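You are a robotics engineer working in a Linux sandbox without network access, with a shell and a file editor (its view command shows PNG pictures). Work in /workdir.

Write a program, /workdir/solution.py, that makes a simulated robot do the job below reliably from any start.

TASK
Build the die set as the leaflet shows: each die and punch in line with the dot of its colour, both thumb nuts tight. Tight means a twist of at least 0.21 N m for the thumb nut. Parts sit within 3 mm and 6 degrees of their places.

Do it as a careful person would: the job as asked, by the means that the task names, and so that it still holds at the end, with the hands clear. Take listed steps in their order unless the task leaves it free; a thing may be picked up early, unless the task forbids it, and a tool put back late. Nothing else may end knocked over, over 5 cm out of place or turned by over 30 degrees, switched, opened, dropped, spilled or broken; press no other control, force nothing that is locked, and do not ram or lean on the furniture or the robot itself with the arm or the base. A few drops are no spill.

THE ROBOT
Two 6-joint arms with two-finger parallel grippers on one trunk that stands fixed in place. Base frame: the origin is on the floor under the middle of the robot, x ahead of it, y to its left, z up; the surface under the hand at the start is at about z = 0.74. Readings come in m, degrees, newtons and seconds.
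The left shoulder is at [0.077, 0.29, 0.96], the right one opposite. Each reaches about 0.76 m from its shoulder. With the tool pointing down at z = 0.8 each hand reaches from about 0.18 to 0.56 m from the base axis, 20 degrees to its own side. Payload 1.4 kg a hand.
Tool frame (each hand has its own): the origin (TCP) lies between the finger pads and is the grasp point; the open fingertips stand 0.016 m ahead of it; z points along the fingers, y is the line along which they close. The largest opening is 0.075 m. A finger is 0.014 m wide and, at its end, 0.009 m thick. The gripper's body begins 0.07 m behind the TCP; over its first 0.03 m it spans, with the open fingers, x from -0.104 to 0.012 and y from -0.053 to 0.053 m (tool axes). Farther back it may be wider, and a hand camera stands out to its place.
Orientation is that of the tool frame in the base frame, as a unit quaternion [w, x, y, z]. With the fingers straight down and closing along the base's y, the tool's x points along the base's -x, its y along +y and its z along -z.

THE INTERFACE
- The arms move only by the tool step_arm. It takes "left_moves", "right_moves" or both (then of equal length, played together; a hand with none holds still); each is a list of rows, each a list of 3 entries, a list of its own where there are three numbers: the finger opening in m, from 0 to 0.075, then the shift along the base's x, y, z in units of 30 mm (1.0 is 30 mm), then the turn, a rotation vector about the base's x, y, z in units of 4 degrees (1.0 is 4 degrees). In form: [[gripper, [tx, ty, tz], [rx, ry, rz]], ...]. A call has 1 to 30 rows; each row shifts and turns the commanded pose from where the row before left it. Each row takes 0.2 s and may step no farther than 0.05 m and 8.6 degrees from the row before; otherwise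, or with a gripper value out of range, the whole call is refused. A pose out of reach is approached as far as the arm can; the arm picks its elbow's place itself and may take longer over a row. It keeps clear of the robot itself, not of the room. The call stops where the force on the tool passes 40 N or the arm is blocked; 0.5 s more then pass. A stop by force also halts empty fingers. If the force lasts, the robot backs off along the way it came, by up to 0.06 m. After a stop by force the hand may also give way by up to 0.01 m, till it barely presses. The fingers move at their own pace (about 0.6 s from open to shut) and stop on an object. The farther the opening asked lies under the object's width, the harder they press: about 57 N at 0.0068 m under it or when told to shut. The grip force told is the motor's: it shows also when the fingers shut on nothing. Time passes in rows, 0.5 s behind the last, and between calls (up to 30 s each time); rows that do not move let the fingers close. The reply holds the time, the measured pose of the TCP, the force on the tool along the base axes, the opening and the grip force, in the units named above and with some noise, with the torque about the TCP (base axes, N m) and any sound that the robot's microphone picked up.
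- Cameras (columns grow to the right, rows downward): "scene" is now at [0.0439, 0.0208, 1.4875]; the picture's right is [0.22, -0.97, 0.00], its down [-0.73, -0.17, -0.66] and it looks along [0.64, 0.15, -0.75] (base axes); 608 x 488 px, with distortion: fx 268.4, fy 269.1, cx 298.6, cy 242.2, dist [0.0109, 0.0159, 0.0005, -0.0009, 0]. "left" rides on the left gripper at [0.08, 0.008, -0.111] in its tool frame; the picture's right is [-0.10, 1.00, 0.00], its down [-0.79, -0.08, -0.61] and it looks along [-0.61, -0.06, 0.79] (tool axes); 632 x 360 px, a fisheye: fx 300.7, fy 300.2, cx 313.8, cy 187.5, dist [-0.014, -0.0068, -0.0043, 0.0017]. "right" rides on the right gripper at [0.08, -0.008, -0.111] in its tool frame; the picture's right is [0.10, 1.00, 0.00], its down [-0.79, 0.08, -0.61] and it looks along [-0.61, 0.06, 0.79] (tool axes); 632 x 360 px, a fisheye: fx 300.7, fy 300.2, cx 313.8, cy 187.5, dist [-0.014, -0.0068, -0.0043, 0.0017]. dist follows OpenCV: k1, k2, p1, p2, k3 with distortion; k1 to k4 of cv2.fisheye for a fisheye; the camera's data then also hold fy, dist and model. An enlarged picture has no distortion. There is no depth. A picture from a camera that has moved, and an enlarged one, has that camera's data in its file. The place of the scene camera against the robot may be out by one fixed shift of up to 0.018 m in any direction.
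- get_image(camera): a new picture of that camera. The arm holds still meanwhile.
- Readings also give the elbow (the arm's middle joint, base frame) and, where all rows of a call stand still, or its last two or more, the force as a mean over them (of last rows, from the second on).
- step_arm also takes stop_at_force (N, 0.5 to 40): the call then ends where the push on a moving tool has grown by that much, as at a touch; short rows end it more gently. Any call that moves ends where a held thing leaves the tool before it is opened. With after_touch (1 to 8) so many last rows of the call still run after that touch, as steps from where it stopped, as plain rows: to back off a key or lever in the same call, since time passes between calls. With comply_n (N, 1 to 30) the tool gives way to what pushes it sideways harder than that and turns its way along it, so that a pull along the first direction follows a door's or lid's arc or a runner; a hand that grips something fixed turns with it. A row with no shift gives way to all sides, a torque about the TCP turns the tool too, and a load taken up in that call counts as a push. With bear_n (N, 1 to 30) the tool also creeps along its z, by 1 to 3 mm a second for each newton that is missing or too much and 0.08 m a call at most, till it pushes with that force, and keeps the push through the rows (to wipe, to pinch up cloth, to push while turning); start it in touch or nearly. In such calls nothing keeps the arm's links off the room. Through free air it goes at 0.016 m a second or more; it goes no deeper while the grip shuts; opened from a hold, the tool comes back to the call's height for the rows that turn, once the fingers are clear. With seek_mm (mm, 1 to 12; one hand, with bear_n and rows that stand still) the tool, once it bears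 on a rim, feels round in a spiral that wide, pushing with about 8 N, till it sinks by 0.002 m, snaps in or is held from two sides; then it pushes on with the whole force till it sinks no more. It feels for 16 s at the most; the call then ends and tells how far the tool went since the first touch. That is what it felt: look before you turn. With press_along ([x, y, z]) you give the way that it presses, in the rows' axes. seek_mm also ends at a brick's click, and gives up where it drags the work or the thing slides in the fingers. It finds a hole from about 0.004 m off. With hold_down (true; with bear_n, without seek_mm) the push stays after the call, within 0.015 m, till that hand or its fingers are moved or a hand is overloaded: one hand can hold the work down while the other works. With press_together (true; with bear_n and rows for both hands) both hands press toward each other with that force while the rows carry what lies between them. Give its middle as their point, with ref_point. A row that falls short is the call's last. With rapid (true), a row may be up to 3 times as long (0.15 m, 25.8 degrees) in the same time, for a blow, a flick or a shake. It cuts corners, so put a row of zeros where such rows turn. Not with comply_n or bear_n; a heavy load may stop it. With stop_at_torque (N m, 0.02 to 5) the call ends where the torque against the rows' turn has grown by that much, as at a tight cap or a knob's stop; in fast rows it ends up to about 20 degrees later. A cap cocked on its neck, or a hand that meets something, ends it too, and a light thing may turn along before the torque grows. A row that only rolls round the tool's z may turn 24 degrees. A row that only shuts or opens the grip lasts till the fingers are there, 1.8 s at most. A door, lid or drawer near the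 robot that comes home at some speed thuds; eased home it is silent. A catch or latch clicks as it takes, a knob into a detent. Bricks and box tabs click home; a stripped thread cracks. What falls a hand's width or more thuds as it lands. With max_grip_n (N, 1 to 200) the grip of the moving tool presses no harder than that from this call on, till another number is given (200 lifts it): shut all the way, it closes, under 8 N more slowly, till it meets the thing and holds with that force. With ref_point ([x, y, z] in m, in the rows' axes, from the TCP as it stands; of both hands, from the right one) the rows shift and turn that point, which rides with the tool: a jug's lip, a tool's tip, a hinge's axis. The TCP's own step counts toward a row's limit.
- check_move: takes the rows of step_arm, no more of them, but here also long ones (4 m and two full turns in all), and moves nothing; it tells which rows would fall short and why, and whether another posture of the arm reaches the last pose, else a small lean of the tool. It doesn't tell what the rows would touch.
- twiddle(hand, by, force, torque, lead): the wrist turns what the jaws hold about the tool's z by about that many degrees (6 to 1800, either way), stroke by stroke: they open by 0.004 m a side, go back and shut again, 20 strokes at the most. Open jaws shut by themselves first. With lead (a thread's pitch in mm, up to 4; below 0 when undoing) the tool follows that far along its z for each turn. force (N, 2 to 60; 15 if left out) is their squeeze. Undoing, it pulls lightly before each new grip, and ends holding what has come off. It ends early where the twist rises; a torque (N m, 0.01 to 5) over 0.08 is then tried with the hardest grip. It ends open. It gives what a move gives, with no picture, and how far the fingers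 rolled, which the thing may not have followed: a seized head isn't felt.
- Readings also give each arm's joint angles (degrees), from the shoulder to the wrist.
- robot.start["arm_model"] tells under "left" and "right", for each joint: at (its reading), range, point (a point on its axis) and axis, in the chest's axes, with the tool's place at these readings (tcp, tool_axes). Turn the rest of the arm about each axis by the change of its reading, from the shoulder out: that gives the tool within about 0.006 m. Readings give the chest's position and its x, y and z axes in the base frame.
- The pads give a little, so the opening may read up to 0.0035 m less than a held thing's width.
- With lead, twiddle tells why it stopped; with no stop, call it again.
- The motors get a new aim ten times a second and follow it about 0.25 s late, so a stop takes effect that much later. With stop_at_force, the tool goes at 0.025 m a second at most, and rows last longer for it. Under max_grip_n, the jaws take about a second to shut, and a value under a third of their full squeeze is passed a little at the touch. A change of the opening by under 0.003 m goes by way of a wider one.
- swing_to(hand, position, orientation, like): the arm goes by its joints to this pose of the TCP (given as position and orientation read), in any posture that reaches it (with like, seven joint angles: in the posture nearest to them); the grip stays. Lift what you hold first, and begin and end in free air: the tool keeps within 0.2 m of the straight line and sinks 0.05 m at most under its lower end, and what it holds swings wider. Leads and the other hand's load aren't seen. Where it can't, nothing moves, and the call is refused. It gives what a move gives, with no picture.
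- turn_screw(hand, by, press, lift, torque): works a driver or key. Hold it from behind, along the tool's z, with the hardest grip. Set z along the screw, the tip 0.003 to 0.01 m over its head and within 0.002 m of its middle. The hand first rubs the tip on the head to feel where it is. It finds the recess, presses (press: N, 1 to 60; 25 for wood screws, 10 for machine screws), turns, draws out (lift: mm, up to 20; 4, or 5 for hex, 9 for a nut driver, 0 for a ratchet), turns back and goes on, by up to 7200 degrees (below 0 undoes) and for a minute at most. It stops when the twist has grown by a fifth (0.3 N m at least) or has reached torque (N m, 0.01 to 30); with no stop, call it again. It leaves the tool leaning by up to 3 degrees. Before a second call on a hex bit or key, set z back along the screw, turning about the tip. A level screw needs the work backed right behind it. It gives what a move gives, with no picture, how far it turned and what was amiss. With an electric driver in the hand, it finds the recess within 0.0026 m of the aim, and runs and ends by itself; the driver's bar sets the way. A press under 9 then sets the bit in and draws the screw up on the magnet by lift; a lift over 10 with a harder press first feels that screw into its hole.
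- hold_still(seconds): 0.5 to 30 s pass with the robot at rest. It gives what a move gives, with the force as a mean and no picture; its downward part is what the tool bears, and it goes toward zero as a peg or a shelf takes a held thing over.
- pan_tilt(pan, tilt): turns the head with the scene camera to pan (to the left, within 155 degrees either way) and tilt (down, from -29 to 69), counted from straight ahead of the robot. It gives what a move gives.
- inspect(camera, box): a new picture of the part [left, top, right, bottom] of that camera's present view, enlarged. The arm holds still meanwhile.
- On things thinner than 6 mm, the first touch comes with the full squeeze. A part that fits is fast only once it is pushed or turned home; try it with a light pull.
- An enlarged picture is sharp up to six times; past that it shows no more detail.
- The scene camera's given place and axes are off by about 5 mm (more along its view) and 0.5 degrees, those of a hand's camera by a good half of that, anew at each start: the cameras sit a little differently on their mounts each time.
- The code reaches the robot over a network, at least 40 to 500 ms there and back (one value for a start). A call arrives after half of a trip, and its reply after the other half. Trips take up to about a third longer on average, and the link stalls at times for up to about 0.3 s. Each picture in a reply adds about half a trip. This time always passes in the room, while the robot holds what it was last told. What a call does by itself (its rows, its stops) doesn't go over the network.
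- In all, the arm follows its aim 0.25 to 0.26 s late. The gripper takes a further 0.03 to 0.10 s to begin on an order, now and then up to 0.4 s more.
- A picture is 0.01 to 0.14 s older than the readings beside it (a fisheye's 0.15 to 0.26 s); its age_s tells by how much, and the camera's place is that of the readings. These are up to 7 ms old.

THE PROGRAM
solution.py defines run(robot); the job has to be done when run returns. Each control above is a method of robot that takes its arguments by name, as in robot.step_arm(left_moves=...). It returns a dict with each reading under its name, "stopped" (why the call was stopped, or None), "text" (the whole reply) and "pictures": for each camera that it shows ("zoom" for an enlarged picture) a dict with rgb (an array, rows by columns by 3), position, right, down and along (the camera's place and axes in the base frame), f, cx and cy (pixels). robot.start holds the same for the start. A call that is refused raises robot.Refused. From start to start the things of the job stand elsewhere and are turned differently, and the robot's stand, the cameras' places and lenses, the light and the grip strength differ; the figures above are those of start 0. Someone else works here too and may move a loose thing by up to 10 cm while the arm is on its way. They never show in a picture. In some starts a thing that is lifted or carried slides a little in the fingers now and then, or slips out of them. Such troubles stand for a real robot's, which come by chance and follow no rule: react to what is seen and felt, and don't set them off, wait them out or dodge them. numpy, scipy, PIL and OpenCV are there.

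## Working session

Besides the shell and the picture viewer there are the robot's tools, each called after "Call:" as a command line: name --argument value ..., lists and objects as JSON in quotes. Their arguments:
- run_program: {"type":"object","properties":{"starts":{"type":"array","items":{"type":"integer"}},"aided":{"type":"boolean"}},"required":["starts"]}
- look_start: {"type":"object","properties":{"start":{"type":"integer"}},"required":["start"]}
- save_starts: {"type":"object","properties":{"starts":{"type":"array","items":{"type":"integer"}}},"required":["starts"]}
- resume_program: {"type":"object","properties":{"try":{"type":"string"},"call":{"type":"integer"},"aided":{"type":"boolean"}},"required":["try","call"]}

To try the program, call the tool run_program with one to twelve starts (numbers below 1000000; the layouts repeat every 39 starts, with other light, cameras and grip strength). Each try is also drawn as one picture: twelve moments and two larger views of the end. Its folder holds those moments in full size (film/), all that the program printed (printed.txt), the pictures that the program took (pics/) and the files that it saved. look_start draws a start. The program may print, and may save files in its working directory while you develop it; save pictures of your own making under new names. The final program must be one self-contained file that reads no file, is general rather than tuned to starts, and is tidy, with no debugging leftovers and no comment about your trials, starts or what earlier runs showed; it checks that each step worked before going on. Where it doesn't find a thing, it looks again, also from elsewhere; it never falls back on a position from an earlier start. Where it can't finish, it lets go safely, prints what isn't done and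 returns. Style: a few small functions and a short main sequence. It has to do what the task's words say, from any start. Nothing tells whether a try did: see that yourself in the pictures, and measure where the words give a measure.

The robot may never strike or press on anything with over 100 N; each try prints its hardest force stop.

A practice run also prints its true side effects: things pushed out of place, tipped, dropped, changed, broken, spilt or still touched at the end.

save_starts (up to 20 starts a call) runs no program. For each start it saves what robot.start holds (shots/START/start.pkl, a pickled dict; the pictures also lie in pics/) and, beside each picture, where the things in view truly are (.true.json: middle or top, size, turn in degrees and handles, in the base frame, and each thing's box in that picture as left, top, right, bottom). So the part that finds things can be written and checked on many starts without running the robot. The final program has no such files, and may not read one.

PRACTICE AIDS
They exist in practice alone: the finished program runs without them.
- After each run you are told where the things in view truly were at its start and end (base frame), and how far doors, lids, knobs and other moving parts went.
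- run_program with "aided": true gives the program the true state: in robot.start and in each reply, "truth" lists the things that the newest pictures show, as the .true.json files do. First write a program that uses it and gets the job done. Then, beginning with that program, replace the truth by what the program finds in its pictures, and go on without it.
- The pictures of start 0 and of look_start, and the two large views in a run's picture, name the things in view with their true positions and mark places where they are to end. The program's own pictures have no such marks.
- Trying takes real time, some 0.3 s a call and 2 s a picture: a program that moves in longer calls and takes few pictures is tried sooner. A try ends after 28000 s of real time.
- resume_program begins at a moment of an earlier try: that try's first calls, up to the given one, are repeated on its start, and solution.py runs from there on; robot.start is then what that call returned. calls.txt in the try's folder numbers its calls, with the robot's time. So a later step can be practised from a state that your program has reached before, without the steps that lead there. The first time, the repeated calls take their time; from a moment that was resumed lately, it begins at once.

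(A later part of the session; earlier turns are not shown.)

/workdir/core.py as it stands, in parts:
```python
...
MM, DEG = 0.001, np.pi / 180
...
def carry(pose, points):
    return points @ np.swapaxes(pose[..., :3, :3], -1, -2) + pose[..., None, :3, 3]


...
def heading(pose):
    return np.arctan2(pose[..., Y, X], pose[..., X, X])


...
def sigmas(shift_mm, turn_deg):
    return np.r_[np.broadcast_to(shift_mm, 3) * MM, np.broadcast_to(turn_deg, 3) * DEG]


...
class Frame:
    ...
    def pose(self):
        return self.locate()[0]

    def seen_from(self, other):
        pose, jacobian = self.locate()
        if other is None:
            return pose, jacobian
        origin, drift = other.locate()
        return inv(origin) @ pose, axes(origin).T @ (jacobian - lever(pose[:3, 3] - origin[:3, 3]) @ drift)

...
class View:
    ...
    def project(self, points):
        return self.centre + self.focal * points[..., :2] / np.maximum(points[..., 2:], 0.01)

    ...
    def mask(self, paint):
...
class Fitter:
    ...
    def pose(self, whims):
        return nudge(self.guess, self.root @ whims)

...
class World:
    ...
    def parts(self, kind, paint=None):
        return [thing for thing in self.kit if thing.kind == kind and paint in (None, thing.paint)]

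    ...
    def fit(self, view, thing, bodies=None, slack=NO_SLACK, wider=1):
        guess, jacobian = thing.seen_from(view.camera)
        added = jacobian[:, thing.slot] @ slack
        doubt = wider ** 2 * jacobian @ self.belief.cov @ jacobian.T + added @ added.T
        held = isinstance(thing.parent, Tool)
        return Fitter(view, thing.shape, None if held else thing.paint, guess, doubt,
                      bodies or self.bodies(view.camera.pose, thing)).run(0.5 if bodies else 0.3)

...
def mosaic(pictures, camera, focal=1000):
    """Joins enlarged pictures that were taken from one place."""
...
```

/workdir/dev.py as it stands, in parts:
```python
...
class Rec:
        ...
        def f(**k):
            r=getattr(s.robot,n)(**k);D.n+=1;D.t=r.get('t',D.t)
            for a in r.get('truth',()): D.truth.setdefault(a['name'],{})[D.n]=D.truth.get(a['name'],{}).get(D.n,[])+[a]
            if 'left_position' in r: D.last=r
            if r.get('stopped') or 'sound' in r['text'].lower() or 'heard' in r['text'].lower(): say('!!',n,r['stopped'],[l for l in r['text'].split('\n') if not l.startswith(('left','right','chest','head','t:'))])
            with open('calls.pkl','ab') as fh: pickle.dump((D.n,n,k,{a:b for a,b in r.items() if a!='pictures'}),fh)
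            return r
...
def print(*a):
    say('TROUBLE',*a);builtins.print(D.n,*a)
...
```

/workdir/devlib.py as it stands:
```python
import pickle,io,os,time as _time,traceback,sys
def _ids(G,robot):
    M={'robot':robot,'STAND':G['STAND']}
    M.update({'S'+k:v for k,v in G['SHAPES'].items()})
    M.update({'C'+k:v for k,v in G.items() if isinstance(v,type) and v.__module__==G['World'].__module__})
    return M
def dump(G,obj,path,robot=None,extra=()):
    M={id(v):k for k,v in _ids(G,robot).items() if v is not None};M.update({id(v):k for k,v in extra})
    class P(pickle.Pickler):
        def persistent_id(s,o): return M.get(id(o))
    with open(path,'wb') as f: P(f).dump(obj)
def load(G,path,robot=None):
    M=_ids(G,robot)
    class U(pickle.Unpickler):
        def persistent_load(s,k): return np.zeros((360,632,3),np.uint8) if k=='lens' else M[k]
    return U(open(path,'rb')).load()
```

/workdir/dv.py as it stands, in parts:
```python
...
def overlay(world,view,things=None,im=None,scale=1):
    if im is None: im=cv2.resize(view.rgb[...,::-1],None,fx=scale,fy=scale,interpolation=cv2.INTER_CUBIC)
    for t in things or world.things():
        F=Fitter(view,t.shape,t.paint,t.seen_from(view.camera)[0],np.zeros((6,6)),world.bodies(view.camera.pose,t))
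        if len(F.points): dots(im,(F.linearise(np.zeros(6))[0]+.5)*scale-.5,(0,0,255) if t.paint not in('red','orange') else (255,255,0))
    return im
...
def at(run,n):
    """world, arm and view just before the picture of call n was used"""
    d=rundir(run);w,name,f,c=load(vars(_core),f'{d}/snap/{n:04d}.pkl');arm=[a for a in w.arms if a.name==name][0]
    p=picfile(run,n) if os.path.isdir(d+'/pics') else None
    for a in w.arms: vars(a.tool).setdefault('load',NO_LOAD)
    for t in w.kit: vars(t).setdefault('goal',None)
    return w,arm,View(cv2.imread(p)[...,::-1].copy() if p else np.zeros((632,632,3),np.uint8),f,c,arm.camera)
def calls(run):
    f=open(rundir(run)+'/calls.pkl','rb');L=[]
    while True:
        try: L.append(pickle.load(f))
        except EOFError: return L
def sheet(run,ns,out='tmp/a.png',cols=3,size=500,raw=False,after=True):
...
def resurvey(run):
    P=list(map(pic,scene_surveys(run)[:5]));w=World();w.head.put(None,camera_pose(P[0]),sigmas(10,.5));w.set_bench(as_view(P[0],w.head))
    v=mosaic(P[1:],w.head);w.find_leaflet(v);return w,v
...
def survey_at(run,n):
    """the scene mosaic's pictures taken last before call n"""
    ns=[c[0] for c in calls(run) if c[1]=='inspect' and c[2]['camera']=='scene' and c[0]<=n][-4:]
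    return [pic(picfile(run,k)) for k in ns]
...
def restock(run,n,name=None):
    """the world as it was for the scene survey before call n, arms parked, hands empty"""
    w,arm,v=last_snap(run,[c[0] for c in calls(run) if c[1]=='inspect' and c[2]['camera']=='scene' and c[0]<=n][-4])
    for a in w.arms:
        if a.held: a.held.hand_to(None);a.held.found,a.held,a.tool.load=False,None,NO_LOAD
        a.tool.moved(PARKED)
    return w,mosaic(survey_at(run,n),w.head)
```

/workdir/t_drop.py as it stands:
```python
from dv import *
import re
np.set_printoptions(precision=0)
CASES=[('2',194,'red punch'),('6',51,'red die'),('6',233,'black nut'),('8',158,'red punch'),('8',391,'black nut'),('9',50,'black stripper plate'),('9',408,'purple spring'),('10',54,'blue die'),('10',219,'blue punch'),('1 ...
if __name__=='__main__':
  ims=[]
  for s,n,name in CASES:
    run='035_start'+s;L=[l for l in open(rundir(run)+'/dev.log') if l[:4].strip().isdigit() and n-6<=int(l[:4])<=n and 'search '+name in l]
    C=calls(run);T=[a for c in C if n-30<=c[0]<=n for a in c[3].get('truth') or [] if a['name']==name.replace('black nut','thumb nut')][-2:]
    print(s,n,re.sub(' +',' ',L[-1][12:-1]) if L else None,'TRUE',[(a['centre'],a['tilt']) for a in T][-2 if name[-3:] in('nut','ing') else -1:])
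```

```bash
cd /workdir && cat > t_tmp.py <<'E'
from t_case import *
np.set_printoptions(precision=1)
w,v=restock('035_start15',457)
for t in w.parts('spring'): print(t,t.found,t.fitted,t.pose[:3,3]*1000,t.goal is not None)
im=overlay(w,v);m=cv2.cvtColor(v.mask('purple')*255,cv2.COLOR_GRAY2BGR)
u=v.project(carry(inv(v.camera.pose),np.array([[.417,-.024,.75]])))[0].astype(int)
c=lambda im:cv2.resize(im[max(u[1]-150,0):u[1]+150,u[0]-250:u[0]+150],None,fx=1.7,fy=1.7)
A=np.hstack([c(im),c(m)])
w,v=restock('035_start8',391);t=[t for t in w.kit if t.kind=='nut' and t.goal][0]
print([a for c in calls('035_start8') if 380<=c[0]<=391 for a in c[3].get('truth') or [] if 'nut' in a['name']][-2:])
u=v.project(carry(inv(v.camera.pose),np.array([[.517,-.105,.75]])))[0].astype(int)
c=lambda im:cv2.resize(im[max(u[1]-50,0):u[1]+50,u[0]-100:u[0]+100],(680,340),interpolation=cv2.INTER_CUBIC)
B=np.hstack([c(v.rgb[...,::-1]),c(cv2.cvtColor(v.mask('black')*255,cv2.COLOR_GRAY2BGR))])
cv2.imwrite('tmp/a.png',np.vstack([A,B]))
print([a for c in calls('035_start6') if 200<=c[0]<=233 for a in c[3].get('truth') or [] if 'nut' in a['name']][-2:])
E
python t_tmp.py; grep -n "nut" runs/035_start6/printed.txt runs/035_start8/printed.txt | head -30
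```

```text
purple spring True True [332.3  88.6 768.7] True
purple spring False False [233.1  18.1 769. ] True
[]
[]
runs/035_start6/printed.txt:17:221 DROP black nut [ 463. -122.  854.]
runs/035_start6/printed.txt:19:233 the black nut cannot be reached
runs/035_start6/printed.txt:20:242 the black nut cannot be reached
runs/035_start6/printed.txt:21:272 the black nut is not where it was
runs/035_start6/printed.txt:22:288 the black nut is not where it was
runs/035_start6/printed.txt:23:298 the black nut cannot be reached
runs/035_start6/printed.txt:24:307 the black nut cannot be reached
runs/035_start6/printed.txt:25:333 the black nut cannot be reached
runs/035_start6/printed.txt:26:344 the black nut is not where it was
runs/035_start6/printed.txt:27:344 FAILED black nut the black nut is not in its place
runs/035_start8/printed.txt:19:314 DROP black nut [446. -95. 823.]
runs/035_start8/printed.txt:21:342 the black nut is nowhere to be seen
runs/035_start8/printed.txt:22:366 the black nut is nowhere to be seen
runs/035_start8/printed.txt:23:391 the black nut cannot be reached
runs/035_start8/printed.txt:24:399 the black nut cannot be reached
runs/035_start8/printed.txt:25:407 the black nut cannot be reached
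runs/035_start8/printed.txt:26:415 the black nut cannot be reached
runs/035_start8/printed.txt:27:440 the black nut cannot be reached
runs/035_start8/printed.txt:28:448 the black nut cannot be reached
runs/035_start8/printed.txt:29:448 FAILED black nut the black nut is not in its place
```

View /workdir/tmp/a.png

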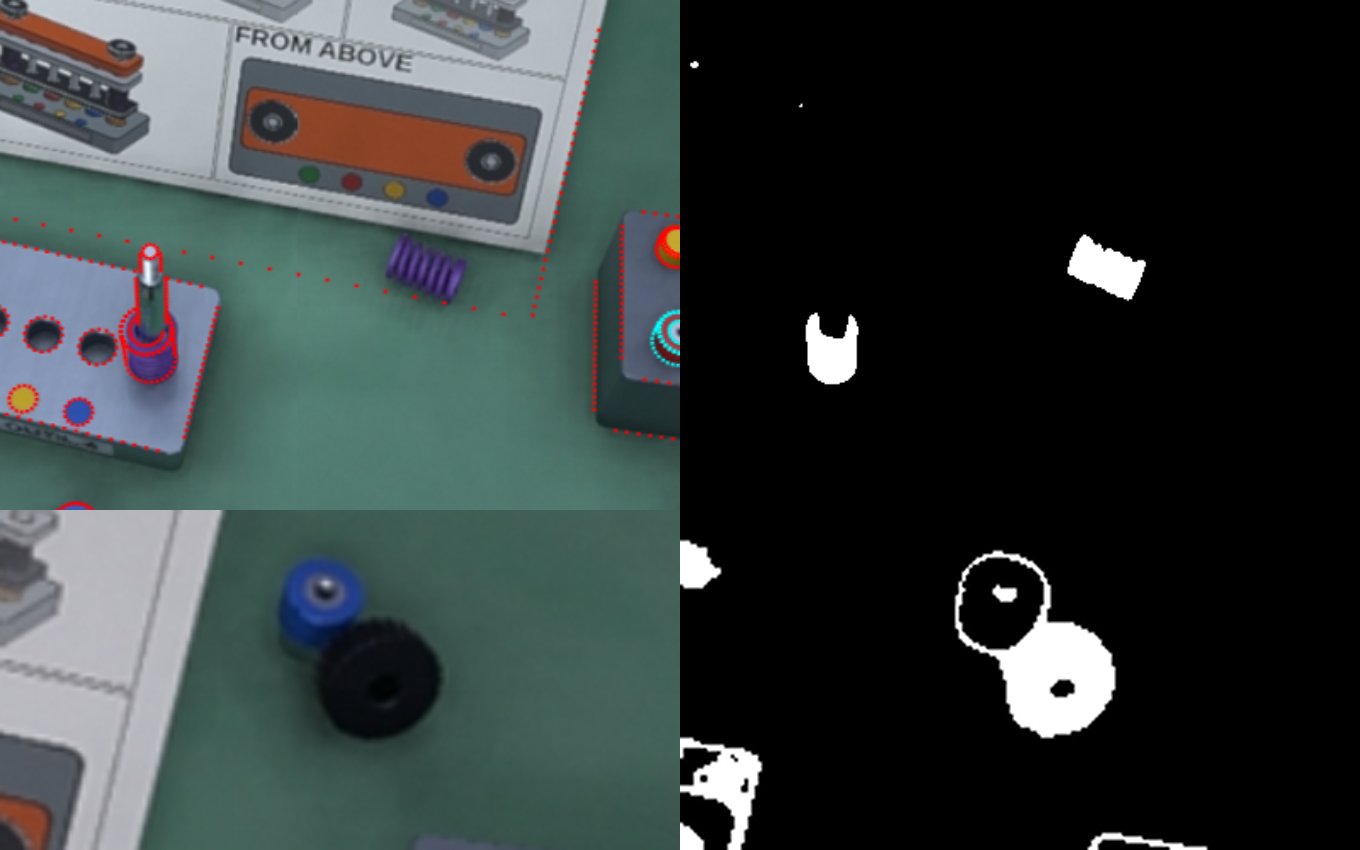

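```bash
cd /workdir && cat > t_tmp.py <<'E'
from dv import *
np.set_printoptions(precision=1)
import os
for d in sorted(glob.glob('runs/03[345]_*')):
    run=os.path.basename(d)
    try:
        w,v=resurvey(run)
    except Exception as e: print(run,e);continue
    C=calls(run);T=[a for c in C for a in c[3].get('truth') or [] if 'leaflet' in a['name'] or 'sheet' in a['name']]
    S=sorted(int(f[-8:-4]) for f in glob.glob(d+'/snap/[0-9]*.pkl'));w0=at(run,S[0])[0];w1=at(run,S[-1])[0]
    print(run,w.leaflet.pose[:2,3]*1000,'%.1f'%(heading(w.leaflet.pose)/DEG),'score %.2f'%w.fit(v,w.leaflet).score,'first/last',w0.leaflet.pose[:2,3]*1000,w1.leaflet.pose[:2,3]*1000,'true',[t['centre'][:2] for t in T[:1]+T[-1:]],flush=True)
E
timeout 560 python t_tmp.py; grep -n -i "leaflet" runs/035_start15/dev.log | cut -c1-200 | head
```

```text
033_start0 [527.3 163.9] 6.0 score 0.99 first/last [0. 0.] [547.2 177.6] true []
033_start1 [365.2 303.8] -1.0 score 1.00 first/last [0. 0.] [381.6 288.5] true []
033_start14 [460.  214.5] -1.2 score 1.00 first/last [0. 0.] [460.1 225.9] true []
033_start19 [447.6 111.9] 0.0 score 1.00 first/last [0. 0.] [458.2 116.6] true []
033_start3 [405.7 206.1] 0.1 score 1.00 first/last [0. 0.] [406.1 215.9] true []
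033_start4 [449.1 261.9] 0.6 score 0.96 first/last [0. 0.] [457.1 276.5] true []
033_start5 [504.  226.7] 0.7 score 0.98 first/last [0. 0.] [503.5 217.7] true []
033_start7 [453.1 264.5] 0.2 score 0.94 first/last [0. 0.] [456.2 268.4] true []
034_start10 [458.8 161.6] 0.1 score 0.98 first/last [0. 0.] [459.1 167. ] true []
034_start11 [496.7 102.4] -0.3 score 1.00 first/last [0. 0.] [518.3 109.1] true []
034_start12 [567.1 161.6] -0.5 score 1.00 first/last [0. 0.] [573.1 154.1] true []
034_start13 [549.3 113.3] -0.7 score 1.00 first/last [0. 0.] [566.9 112. ] true []
034_start18 [465.1 218. ] -0.1 score 0.99 first/last [0. 0.] [452.  217.3] true []
034_start5 [502.9 225.7] 0.7 score 0.98 first/last [0. 0.] [504.5 214.8] true []
034_start8 [390.3 160.2] -2.3 score 0.99 first/last [0. 0.] [420.4 155.5] true []
034_start9 [448.7 108.3] 0.1 score 1.00 first/last [0. 0.] [452.8 122.2] true []
035_start1 [365.2 303.5] -0.9 score 1.00 first/last [0. 0.] [378.4 291.2] true []
035_start10 [459.1 162.1] 0.1 score 0.97 first/last [0. 0.] [459.8 164.8] true []
035_start15 [383.1 140.8] -0.2 score 0.97 first/last [0. 0.] [400.2 136.3] true []
035_start2 [514.6 108.4] 0.2 score 1.00 first/last [0. 0.] [511.6 114.1] true []
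035_start3 [406.8 206.7] 0.1 score 1.00 first/last [0. 0.] [404.6 212.9] true []
035_start6 [392.  228.2] 2.3 score 1.00 first/last [0. 0.] [412.7 222.2] true []
035_start8 [389.9 161.4] -2.3 score 0.99 first/last [0. 0.] [418.3 157.2] true []
035_start9 [448.2 109. ] 0.0 score 1.00 first/last [0. 0.] [454.9 112.8] true []
5:  10    9.8 see bench leaflet 0.95 d [-16.9   2.    0.    0.    0.   -0.2]  f1000
```

```bash
cd /workdir && cat > t_tmp.py <<'E'
from dv import *
np.set_printoptions(precision=1)
run='035_start15';C=calls(run);ns=[c[0] for c in C if c[1]=='inspect' and c[2]['camera']=='scene'][4::4];print(ns)
w,v=resurvey(run);L=w.leaflet.seen_from(w.head)[0]
ims=[]
for n in [ns[0]]+ns[1:]:
    v=mosaic(survey_at(run,n),w.head);f=w.fit(v,w.leaflet,slack=np.diag(sigmas([20,20,0],[0,0,4])));print(n,'%.2f'%f.score,(inv(L)@f.pose)[:3,3]*1000 if f.pose is not None else None)
E
timeout 560 python t_tmp.py; head -c 600 runs/035_start15/calls.txt; ls runs/035_start15
```

```text
[10, 50, 56, 82, 88, 94, 103, 127, 133, 165, 174, 417, 439, 464, 506, 531, 556, 581, 623, 648]
10 0.98 [ 0.4  0.  -0.2]
50 0.62 [33.8 -3.2  0.3]
56 0.63 [33.8 -3.2  0.3]
82 0.64 [33.8 -3.2  0.3]
88 0.64 [33.7 -3.2  0.4]
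94 0.63 [33.8 -3.2  0.3]
103 0.64 [33.8 -3.2  0.4]
127 0.64 [33.8 -3.2  0.4]
133 0.63 [33.8 -3.2  0.4]
165 0.62 [33.8 -3.2  0.4]
174 0.63 [33.8 -3.2  0.3]
417 0.61 [33.8 -3.2  0.3]
439 0.63 [33.8 -3.2  0.3]
464 0.62 [33.8 -3.2  0.3]
506 0.62 [33.8 -3.2  0.3]
531 0.63 [33.8 -3.2  0.2]
556 0.62 [33.8 -3.2  0.3]
581 0.62 [33.8 -3.2  0.3]
623 0.62 [33.8 -3.2  0.3]
648 0.62 [33.8 -3.2  0.3]
1 0.2 s inspect
2 4.8 s step_arm
3 4.9 s inspect
4 8.6 s step_arm
5 9.8 s pan_tilt
6 10.0 s inspect
7 10.4 s inspect
8 10.6 s inspect
9 10.9 s inspect
10 11.2 s inspect
11 34.7 s step_arm
12 34.9 s inspect
13 40.0 s step_arm
14 40.1 s inspect
15 43.8 s step_arm
16 44.0 s inspect
17 46.7 s step_arm
18 46.9 s inspect
19 53.3 s step_arm
20 58.0 s step_arm
21 58.2 s inspect
22 63.1 s step_arm
23 63.2 s inspect
24 67.2 s step_arm
25 67.4 s inspect
26 72.0 s step_arm
27 72.1 s inspect
28 79.8 s step_arm
29 80.0 s inspect
30 82.2 s step_arm
31 82.4 s inspect
32 84.1 s step_arm
33 85.4 s step_arm
34 8calls.pkl
calls.txt
dev.log
film
film.png
pics
printed.txt
snap
solution.py
```

```bash
cd /workdir && python - <<'E'
from dv import *
C=calls('035_start6');ns=[c[0] for c in C if c[1]=='inspect' and c[2]['camera']!='scene' and 243<=c[0]<=272];print(ns)
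sheet('035_start6',ns[:9],raw=True,size=420)
E
grep "search black nut" runs/035_start6/dev.log | cut -c1-130 | sed -n 3,22p
```

```text
[246, 248, 250, 252, 255, 257, 259, 261, 268, 270, 272]
 231  396.4 search black nut False [ 462.8 -121.2  854. ] L10 None
 231  396.4 search black nut False [ 462.8 -121.2  854. ] L10 None
 233  410.9 search black nut True [385.3 379.3 754.6] L88 None
 240  422.1 search black nut False [385.3 379.3 754.6] L88 None
 240  422.1 search black nut False [385.3 379.3 754.6] L88 None
 266  482.8 search black nut False [384.5 384.  755.2] L88 None
 266  482.8 search black nut False [384.5 384.  755.2] L88 None
 268  497.1 search black nut True [361.8 386.4 778.9] L87 None
 280  523.1 search black nut False [362.8 386.6 778.9] L87 None
 280  523.1 search black nut False [362.8 386.6 778.9] L87 None
 282  553.3 search black nut False [362.8 386.6 778.9] L87 None
 285  567.3 search black nut True [419.8 -42.8 812.9] L86 None
 296  600.2 search black nut False [419.8 -42.9 812.9] L86 None
 296  600.2 search black nut False [419.8 -42.9 812.9] L86 None
 298  615.1 search black nut True [375.6 383.2 754. ] L87 None
 305  626.4 search black nut False [375.6 383.2 754. ] L87 None
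 305  626.4 search black nut False [375.6 383.2 754. ] L87 None
 331  685.8 search black nut False [377.  388.9 756.4] L87 None
 331  685.8 search black nut False [377.  388.9 756.4] L87 None
 340  721.6 search black nut False [378.3 394.2 758.7] L87 None
```

View /workdir/tmp/a.png

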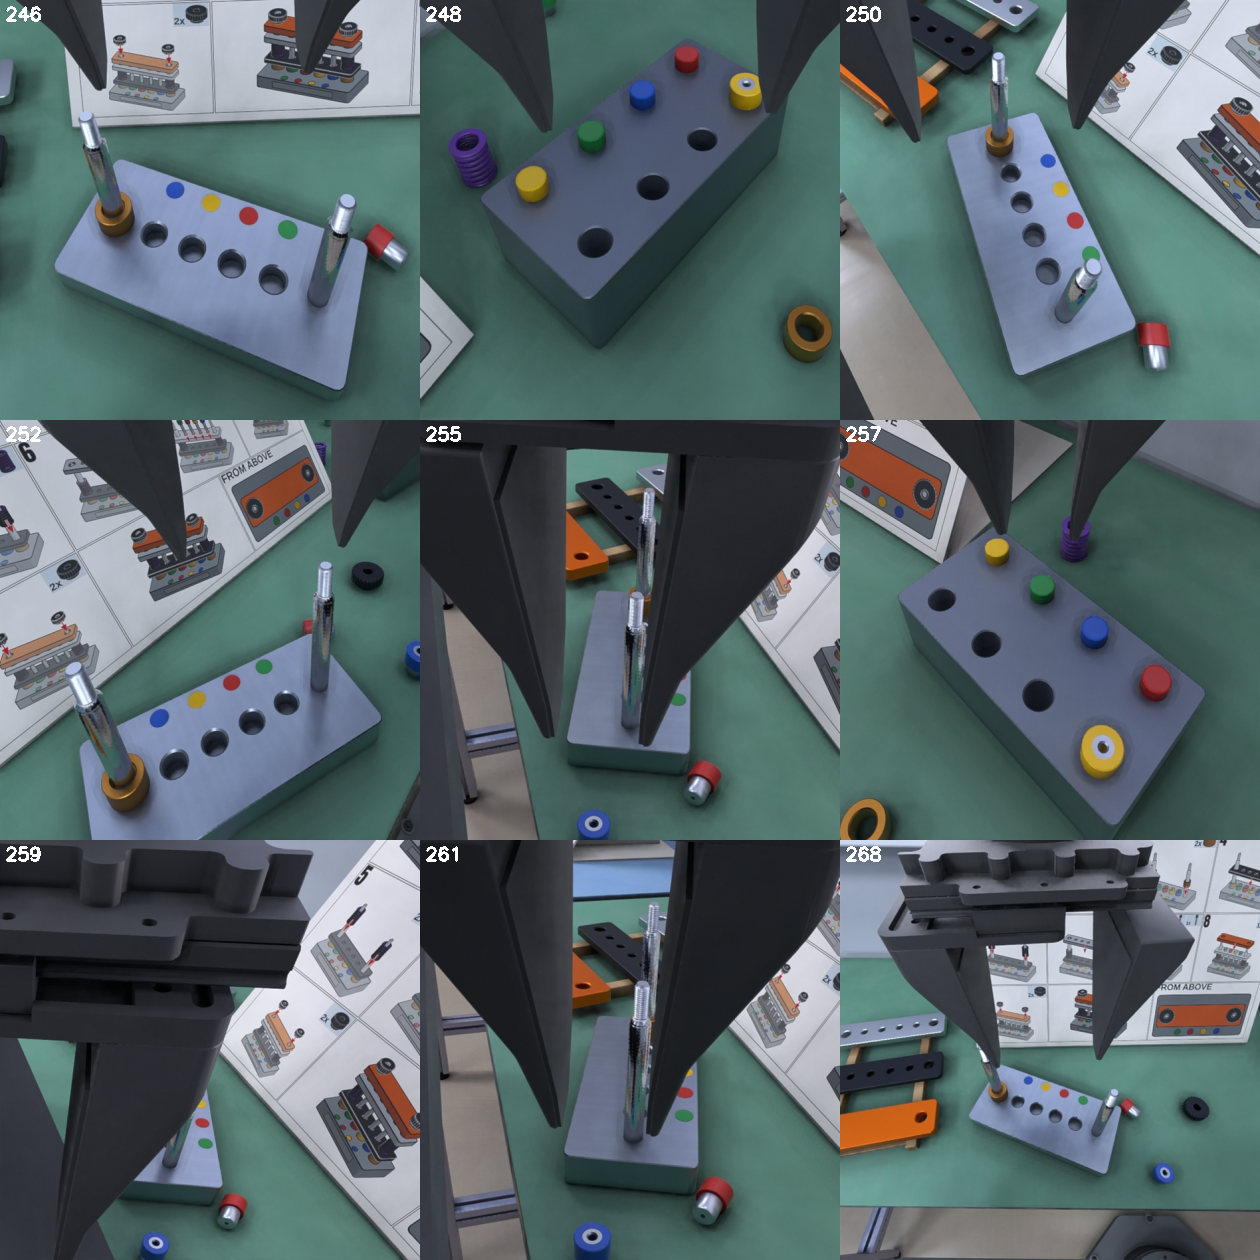

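```bash
cd /workdir && cp -r src tmp/src_035 && cat src/30_belief* | sed -n 95,147p && cat src/85_nuts* && cat dev.py | head -120
```

```text
        self.found, self.fitted, self.tight, self.mishaps, self.goal = False, False, False, 0, None

    def __str__(self):
        return f"{self.paint} {self.kind}"


NO_LOAD = (0.0, np.zeros(3))


class Tool(Frame):
    """A hand's true TCP: the joints as read, plus their offsets, play, sag and a wandering rest."""
    WANDER = 0.13 * DEG

    def __init__(self, belief, side, q):
        super().__init__(belief, spread=sigmas(3, 0.6))
        self.side, self.q, self.way, self.load = side, q, np.zeros(6), NO_LOAD
        self.offset = belief.add(np.full(6, 2.0 * DEG))
        self.play = belief.add(np.full(6, 0.12 * DEG), -0.2 * DEG)
        self.sag = belief.add(np.array([0, 0.1, 0.1, 0.2, 0.2, 0.2]) * DEG, np.array([0, 0, 0, 0.25, 0, 0]) * DEG)
        self.wander = belief.add(np.full(6, self.WANDER))

    def moved(self, q):
        step = q - self.q
        self.q, self.way = q, np.clip(self.way + step / (0.25 * DEG), -1, 1)
        keep = np.exp(-(np.abs(step) + 0.3 * np.abs(step).max()) / 0.35)
        self.belief.fade(self.wander, keep, self.WANDER * np.sqrt(1 - keep ** 2))

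    def torques(self, q):
        frames = links(self.side, q)
        return gravity_torques(self.side, frames) + load_torques(self.side, frames, *self.load)

    def locate(self, q=None, way=None):
        q, way = (self.q, self.way) if q is None else (q, way)
        terms = ((self.offset, 1), (self.wander, 1), (self.play, way), (self.sag, self.torques(q)))
        frames = links(self.side, q + sum(self.belief.mean[slot] * by for slot, by in terms))
        root = shift(*SHOULDER * [1, self.side, 1])
        pose = nudge(root, self.belief.mean[self.slot]) @ inv(root) @ frames[-1]
        jacobian, twists = np.zeros((6, Belief.SIZE)), joint_twists(self.side, frames)
        jacobian[:, self.slot] = lever(pose[:3, 3] - root[:3, 3])
        for slot, by in terms:
            jacobian[:, slot] = twists * by
        return pose, jacobian

    def rough_joints(self, poses):
        """About what the joints read with the tool truly at these poses."""
        root, mean = shift(*SHOULDER * [1, self.side, 1]), self.belief.mean
        return joints_for(self.side, root @ inv(nudge(root, mean[self.slot])) @ poses) - mean[self.offset]

    def exact_joints(self, pose, way):
        """What the joints read with the tool truly at the pose, when they came there that way."""
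        aim = self.rough_joints(pose)
        return 2 * aim - self.rough_joints(self.locate(aim, way)[0])



# ---------------------------------------------------------------- tightening the nuts

NUT_SEAT, NUT_OPEN, NUT_PINCH = 112 * MM, 40 * MM, 26 * MM
SNUG, TIGHT = 0.15, 0.3  # N m
CLOCKWISE = turn(Z, np.arange(360, -361, -5) * DEG)


def over_seat(nut):
    return nut.seen_from(nut.goal.frame)[0][Z, 3] - NUT_SEAT


def on_stud(nut):
    """The stud's frame at the height of the nut's foot."""
    return nut.goal.frame.pose @ shift(nut.goal.pose[X, 3], 0, NUT_SEAT + over_seat(nut))


def strokes(arm, nut):
    """For each tilt of the hand, the longest stroke round the nut: its worth, the arm and the tool poses."""
    solids, seat = arm.world.solids(nut), up(-over_seat(nut), on_stud(nut))
    for tilt in np.array([0, -10, 10, 20, 30]) * DEG:
        holds = CLOCKWISE @ up(TIP_HEIGHT["nut"] * MM, tilted(tilt))
        clear = pose_costs(arm, seat @ holds, HOVER, NUT_OPEN, solids, 4 * MM) < 9
        stretches = np.split(np.arange(len(holds)), np.flatnonzero(np.diff(clear)) + 1)
        stroke = max(stretches, key=lambda stretch: clear[stretch].sum())[2:-2]
        if len(stroke) > 9 and clear[stroke].all():
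            yield len(stroke) - abs(tilt) / DEG / 2, arm, holds[stroke]


def nut_gap(arm, nut):
    """Sees how high the nut is over its seat."""
    nut.loosen(np.diag(sigmas([0.1, 0.1, 1], 0.2)))
    if not look(arm, nut):
        raise Trouble(f"the {nut} is not seen on its stud")
    return over_seat(nut)


def turn_nut(arm, nut, holds, pinch, stride, twist):
    """One stroke there and back; tells whether it ended because the twist grew by that much."""
    tools = on_stud(nut) @ holds
    arm.settle(tools[0], 1 * MM, 1 * MM, tries=3)
    arm.grip(pinch)
    if not grips(arm, nut):
        raise Trouble(f"the grip on the {nut} failed")
    stopped = arm.sweep(up(-1.5 * MM, tools), stride, free=False, stop_at_torque=twist)
    reached = norm(arm.tool.rough_joints(tools) - arm.tool.q, axis=1).argmin()
    arm.grip(NUT_OPEN)
    arm.sweep(tools[max(reached, 1)::-1], 15 * MM)
    return stopped


def reach_nut(world, nut):
    """Brings the hand that has the best stroke round the nut; returns the arm and that stroke."""
    options = [stroke for arm in world.arms for stroke in strokes(arm, nut)]
    if not options:
        raise Trouble(f"there is no room to turn the {nut}")
    _, arm, holds = max(options, key=lambda stroke: stroke[0])
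    take_turn(arm)
    arm.opening = NUT_OPEN
    approach(arm, lambda: up(HOVER, on_stud(nut) @ holds[0]), nut)
    nut_gap(arm, nut)
    for height in (HOVER, 12 * MM):
        arm.settle(up(height, on_stud(nut) @ holds[0]), 2 * MM, 3 * MM)
    arm.slide(on_stud(nut) @ holds[0])
    return arm, holds


def screw_down(world, nut, to_the_end):
    """Runs the nut down with a light pinch, to just over its seat or till it resists a slow turn with the hardest grip."""
    arm, holds = reach_nut(world, nut)
    for _ in range(1000 // len(holds)):
        if nut_gap(arm, nut) < 1.5 * MM and not to_the_end:
            break
        if turn_nut(arm, nut, holds, NUT_PINCH, 15 * MM, SNUG) and nut_gap(arm, nut) < 3 * MM:
            if not to_the_end or turn_nut(arm, nut, holds[:10], 0.0, 3 * MM, TIGHT):
                break
    else:
        raise Trouble(f"the {nut} does not go down")
    arm.rise(HOVER)
    nut.tight = to_the_end


def tighten(robot, world, nut, to_the_end=True):
    for _ in range(4):
        with survived():
            return screw_down(world, nut, to_the_end)
        install(robot, world, nut, nut.goal, in_order=False)
    raise Trouble(f"the {nut} is not tight")
exec(open('/workdir/devlib.py').read())
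np.set_printoptions(precision=1,suppress=True,linewidth=220)
G=globals();D=type('D',(),dict(n=0,t=0,world=None,log=open('dev.log','w',buffering=1),depth=0,rob=None,last=None,truth={},cpu=0))
os.makedirs('snap',exist_ok=True)
import builtins
def say(*a): builtins.print(f'{D.n:4d} {D.t:6.1f}'+' '*D.depth,*a,file=D.log)
class Rec:
    def __init__(s,robot): s.robot=robot;s.start=robot.start;s.Refused=robot.Refused
    def __getattr__(s,n):
        def f(**k):
            r=getattr(s.robot,n)(**k);D.n+=1;D.t=r.get('t',D.t)
            for a in r.get('truth',()): D.truth.setdefault(a['name'],{})[D.n]=D.truth.get(a['name'],{}).get(D.n,[])+[a]
            if 'left_position' in r: D.last=r
            if r.get('stopped') or 'sound' in r['text'].lower() or 'heard' in r['text'].lower(): say('!!',n,r['stopped'],[l for l in r['text'].split('\n') if not l.startswith(('left','right','chest','head','t:'))])
            with open('calls.pkl','ab') as fh: pickle.dump((D.n,n,k,{a:b for a,b in r.items() if a!='pictures'}),fh)
            return r
        return f
def snap(name,obj): dump(G,obj,f'snap/{name}.pkl',D.rob,[('lens',a.lens['rgb']) for a in D.world.arms])
def wrap(owner,name,before=None,after=None):
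    f=G[name] if owner is None else getattr(owner,name)
    def g(*a,**k):
        c=before(*a,**k) if before else None;D.depth+=1
        try: r=f(*a,**k)
        finally: D.depth-=1
        if after: after(c,r,*a,**k)
        return r
    G.__setitem__(name,g) if owner is None else setattr(owner,name,g)
def tw(t): return np.r_[t[:3]/MM,t[3:]/DEG]
def _view(c,v,arm,*a,**k): snap(f'{D.n:04d}',(D.world,arm.name,v.focal,v.centre))
wrap(Arm,'view',after=_view)
def _fit(c,f,w,view,thing,bodies=None,**k):
    if bodies is None and (f.pose is not None): D.fits.append(f'{f.score:.2f}')
D.fits=[]
wrap(World,'fit',after=_fit)
def _ob0(w,view,thing,*a,**k): D.fits=[];return thing.seen_from(view.camera.parent)[0]
def _ob(c,r,w,view,thing,*a,**k):
    if not D.fits: return
    p=thing.seen_from(view.camera.parent)[0];s=''
    if view.camera.parent: s=f'sd{np.sqrt(np.diag(thing.doubt(view.camera.parent)))[:3]/MM}'
    say('see' if r else 'MISS',thing,'/'.join(D.fits),'d',tw(gap(p,c)),s,f'f{view.focal:.0f}')
wrap(World,'observe',_ob0,_ob)
wrap(World,'search',after=lambda c,r,w,v,t:say('search',t,r,t.pose[:3,3]/MM,f'L{lean(t.pose)/DEG:.0f}',t.parent))
def _sl(c,r,arm,pose,*a,**k): say('slide',f'{norm(c)/MM:.1f}','miss',tw(gap(pose,arm.tool.pose)),'F',D.last[arm.name+'_force'])
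wrap(Arm,'slide',lambda arm,pose,*a,**k:gap(pose,arm.tool.pose)[:3],_sl)
wrap(Arm,'travel',after=lambda c,r,arm,q:say('travel',arm.name,q/DEG,'miss',(q-arm.tool.q)/DEG))
wrap(Arm,'grip',after=lambda c,r,arm,o:say('grip',f'{o/MM:.1f} -> {arm.width/MM:.1f}',D.last[arm.name+'_gripper_force']))
wrap(Arm,'see_fingers',after=lambda c,r,arm:say('fingers',r,tw(arm.world.belief.mean[arm.camera.slot])))
def _pk(arm,t,g): say('PICK',t,arm.name,f'tilt {np.degrees(np.arcsin(-g[2,0])):.0f} roll {np.degrees(np.arcsin(g[2,1])):.0f}',g[:3,3]/MM)
wrap(None,'pick',_pk,lambda c,r,arm,t,g:say('hold',tw(gap(t.seen_from(arm.tool)[0],inv(g)))))
wrap(None,'put',lambda arm,g:(say('PUT',arm.held,g.frame,g.pose[:3,3]/MM),arm.held)[1],lambda t,r,arm,g:say('result',t,(inv(placed(g))@t.pose)[:3,3]/MM,f'L{lean(inv(placed(g))@t.pose)/DEG:.1f}'))
wrap(None,'next_move',lambda *a,**k:_time.process_time(),lambda c,r,*a,**k:say(f'plan cost {r.cost:.1f} {_time.process_time()-c:.1f}s'))
wrap(None,'plan_release',after=lambda c,r,arm,g:say(f'release {r[1]/MM:.1f}'))
wrap(None,'look_at_work',after=lambda c,r,arm,g:say('over',(inv(placed(g)@turn(Z,heading(inv(placed(g))@arm.held.pose)*0))@arm.held.pose)[:3,3]/MM,f'entry {g.entry/MM:.0f} L{lean(inv(placed(g))@arm.held.pose)/DEG:.1f}'))
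def begin(robot):
    """a fresh world, or the one saved at the moment named in /workdir/resume.txt"""
    rob=D.rob=Rec(robot)
    if robot.start.get('t',0)>0:
        run,n=[l.split() for l in open('/workdir/resume.txt') if l.split()[0].split('start')[1]==os.getcwd().split('start')[-1]][0];D.n=int(n)
        D.world,state=load(G,f'/workdir/runs/{run}/snap/cp{int(n):04d}.pkl',rob)
        for a in D.world.arms: vars(a.tool).setdefault('load',NO_LOAD)
        rob.start=dict(robot.start,pictures={'scene':dict(rgb=np.zeros((488,608,3),np.uint8),**state.pop('scene'))},)
        return rob,D.world,state
    D.world=World();D.world.arms=[Arm(rob,D.world,h) for h in SIDES]
    return rob,D.world,None
def checkpoint(**state):
    p=D.rob.start['pictures']['scene'];say('CHECKPOINT',D.n)
    snap(f'cp{D.n:04d}',(D.world,dict(state,scene={k:p[k] for k in('f','cx','cy')})))
def guarded(f):
    def run(robot):
        try: f(robot)
        except Exception as e:
            say(traceback.format_exc());builtins.print('EXC',D.n,repr(e)[:200])
        builtins.print('cpu',round(_time.process_time()))
    return run
def print(*a):
    say('TROUBLE',*a);builtins.print(D.n,*a)
def job(robot,upto=99):
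    rob,w,st=begin(robot)
    if st is None:
        dots=survey(rob,w);say(dots)
        for arm in w.arms[::-1]: get_bearings(arm)
        st=dict(dots=dots)
    D.dots=st['dots']
    for t in w.kit: vars(t).setdefault('tight',False);vars(t).setdefault('goal',None)
    try: assemble(rob,w,D.dots)
    except Trouble as e: print('STOP',e)
    checkpoint(dots=D.dots);stand_clear(w)
    builtins.print('undone',[str(t) for t in w.kit[2:] if not t.fitted],[t.tight for t in w.parts('nut')])
    return rob,w
_install,_tighten=install,tighten
def install(robot,w,t,g,**k):
    t.goal=g
    if not t.fitted or k:
        if hasattr(D,'dots') and not k: checkpoint(dots=D.dots)
        _install(robot,w,t,g,**k)
def tighten(robot,w,t,to_the_end=True):
    if not t.tight and (to_the_end or over_seat(t)>2*MM):
        if hasattr(D,'dots'): checkpoint(dots=D.dots)
        _tighten(robot,w,t,to_the_end)
def _sw(c,r,arm,poses,stride,free=True,**k):
    if k: say('sweep',len(poses),k,r,'J6',D.last[arm.name+'_joint angles'][-1],'F',D.last[arm.name+'_force'],'T',D.last[arm.name+'_wrist_torque'],D.last[arm.name+'_gripper_force'])
wrap(Arm,'sweep',after=_sw)
wrap(None,'turn_nut',after=lambda c,r,arm,nut,h,p,*a:say('NUT',arm.name,len(h)*5,f'gap {over_seat(nut)/MM:.1f}',r))
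def _ez(c,r,arm,p,s):
    if c[1:-1].min(initial=1)<5*MM and c.min()<min(c[0],c[-1])-.5*MM or r[0] is not p: say(f'leeway {c.min()/MM:.1f} room {r[1].min()/MM:.1f} ends {c[0]/MM:.1f} {c[-1]/MM:.1f} bent',np.abs(r[0]-p).max(0)/DEG)
wrap(Arm,'eased',lambda arm,p,s:arm.room(p,s),_ez)
```

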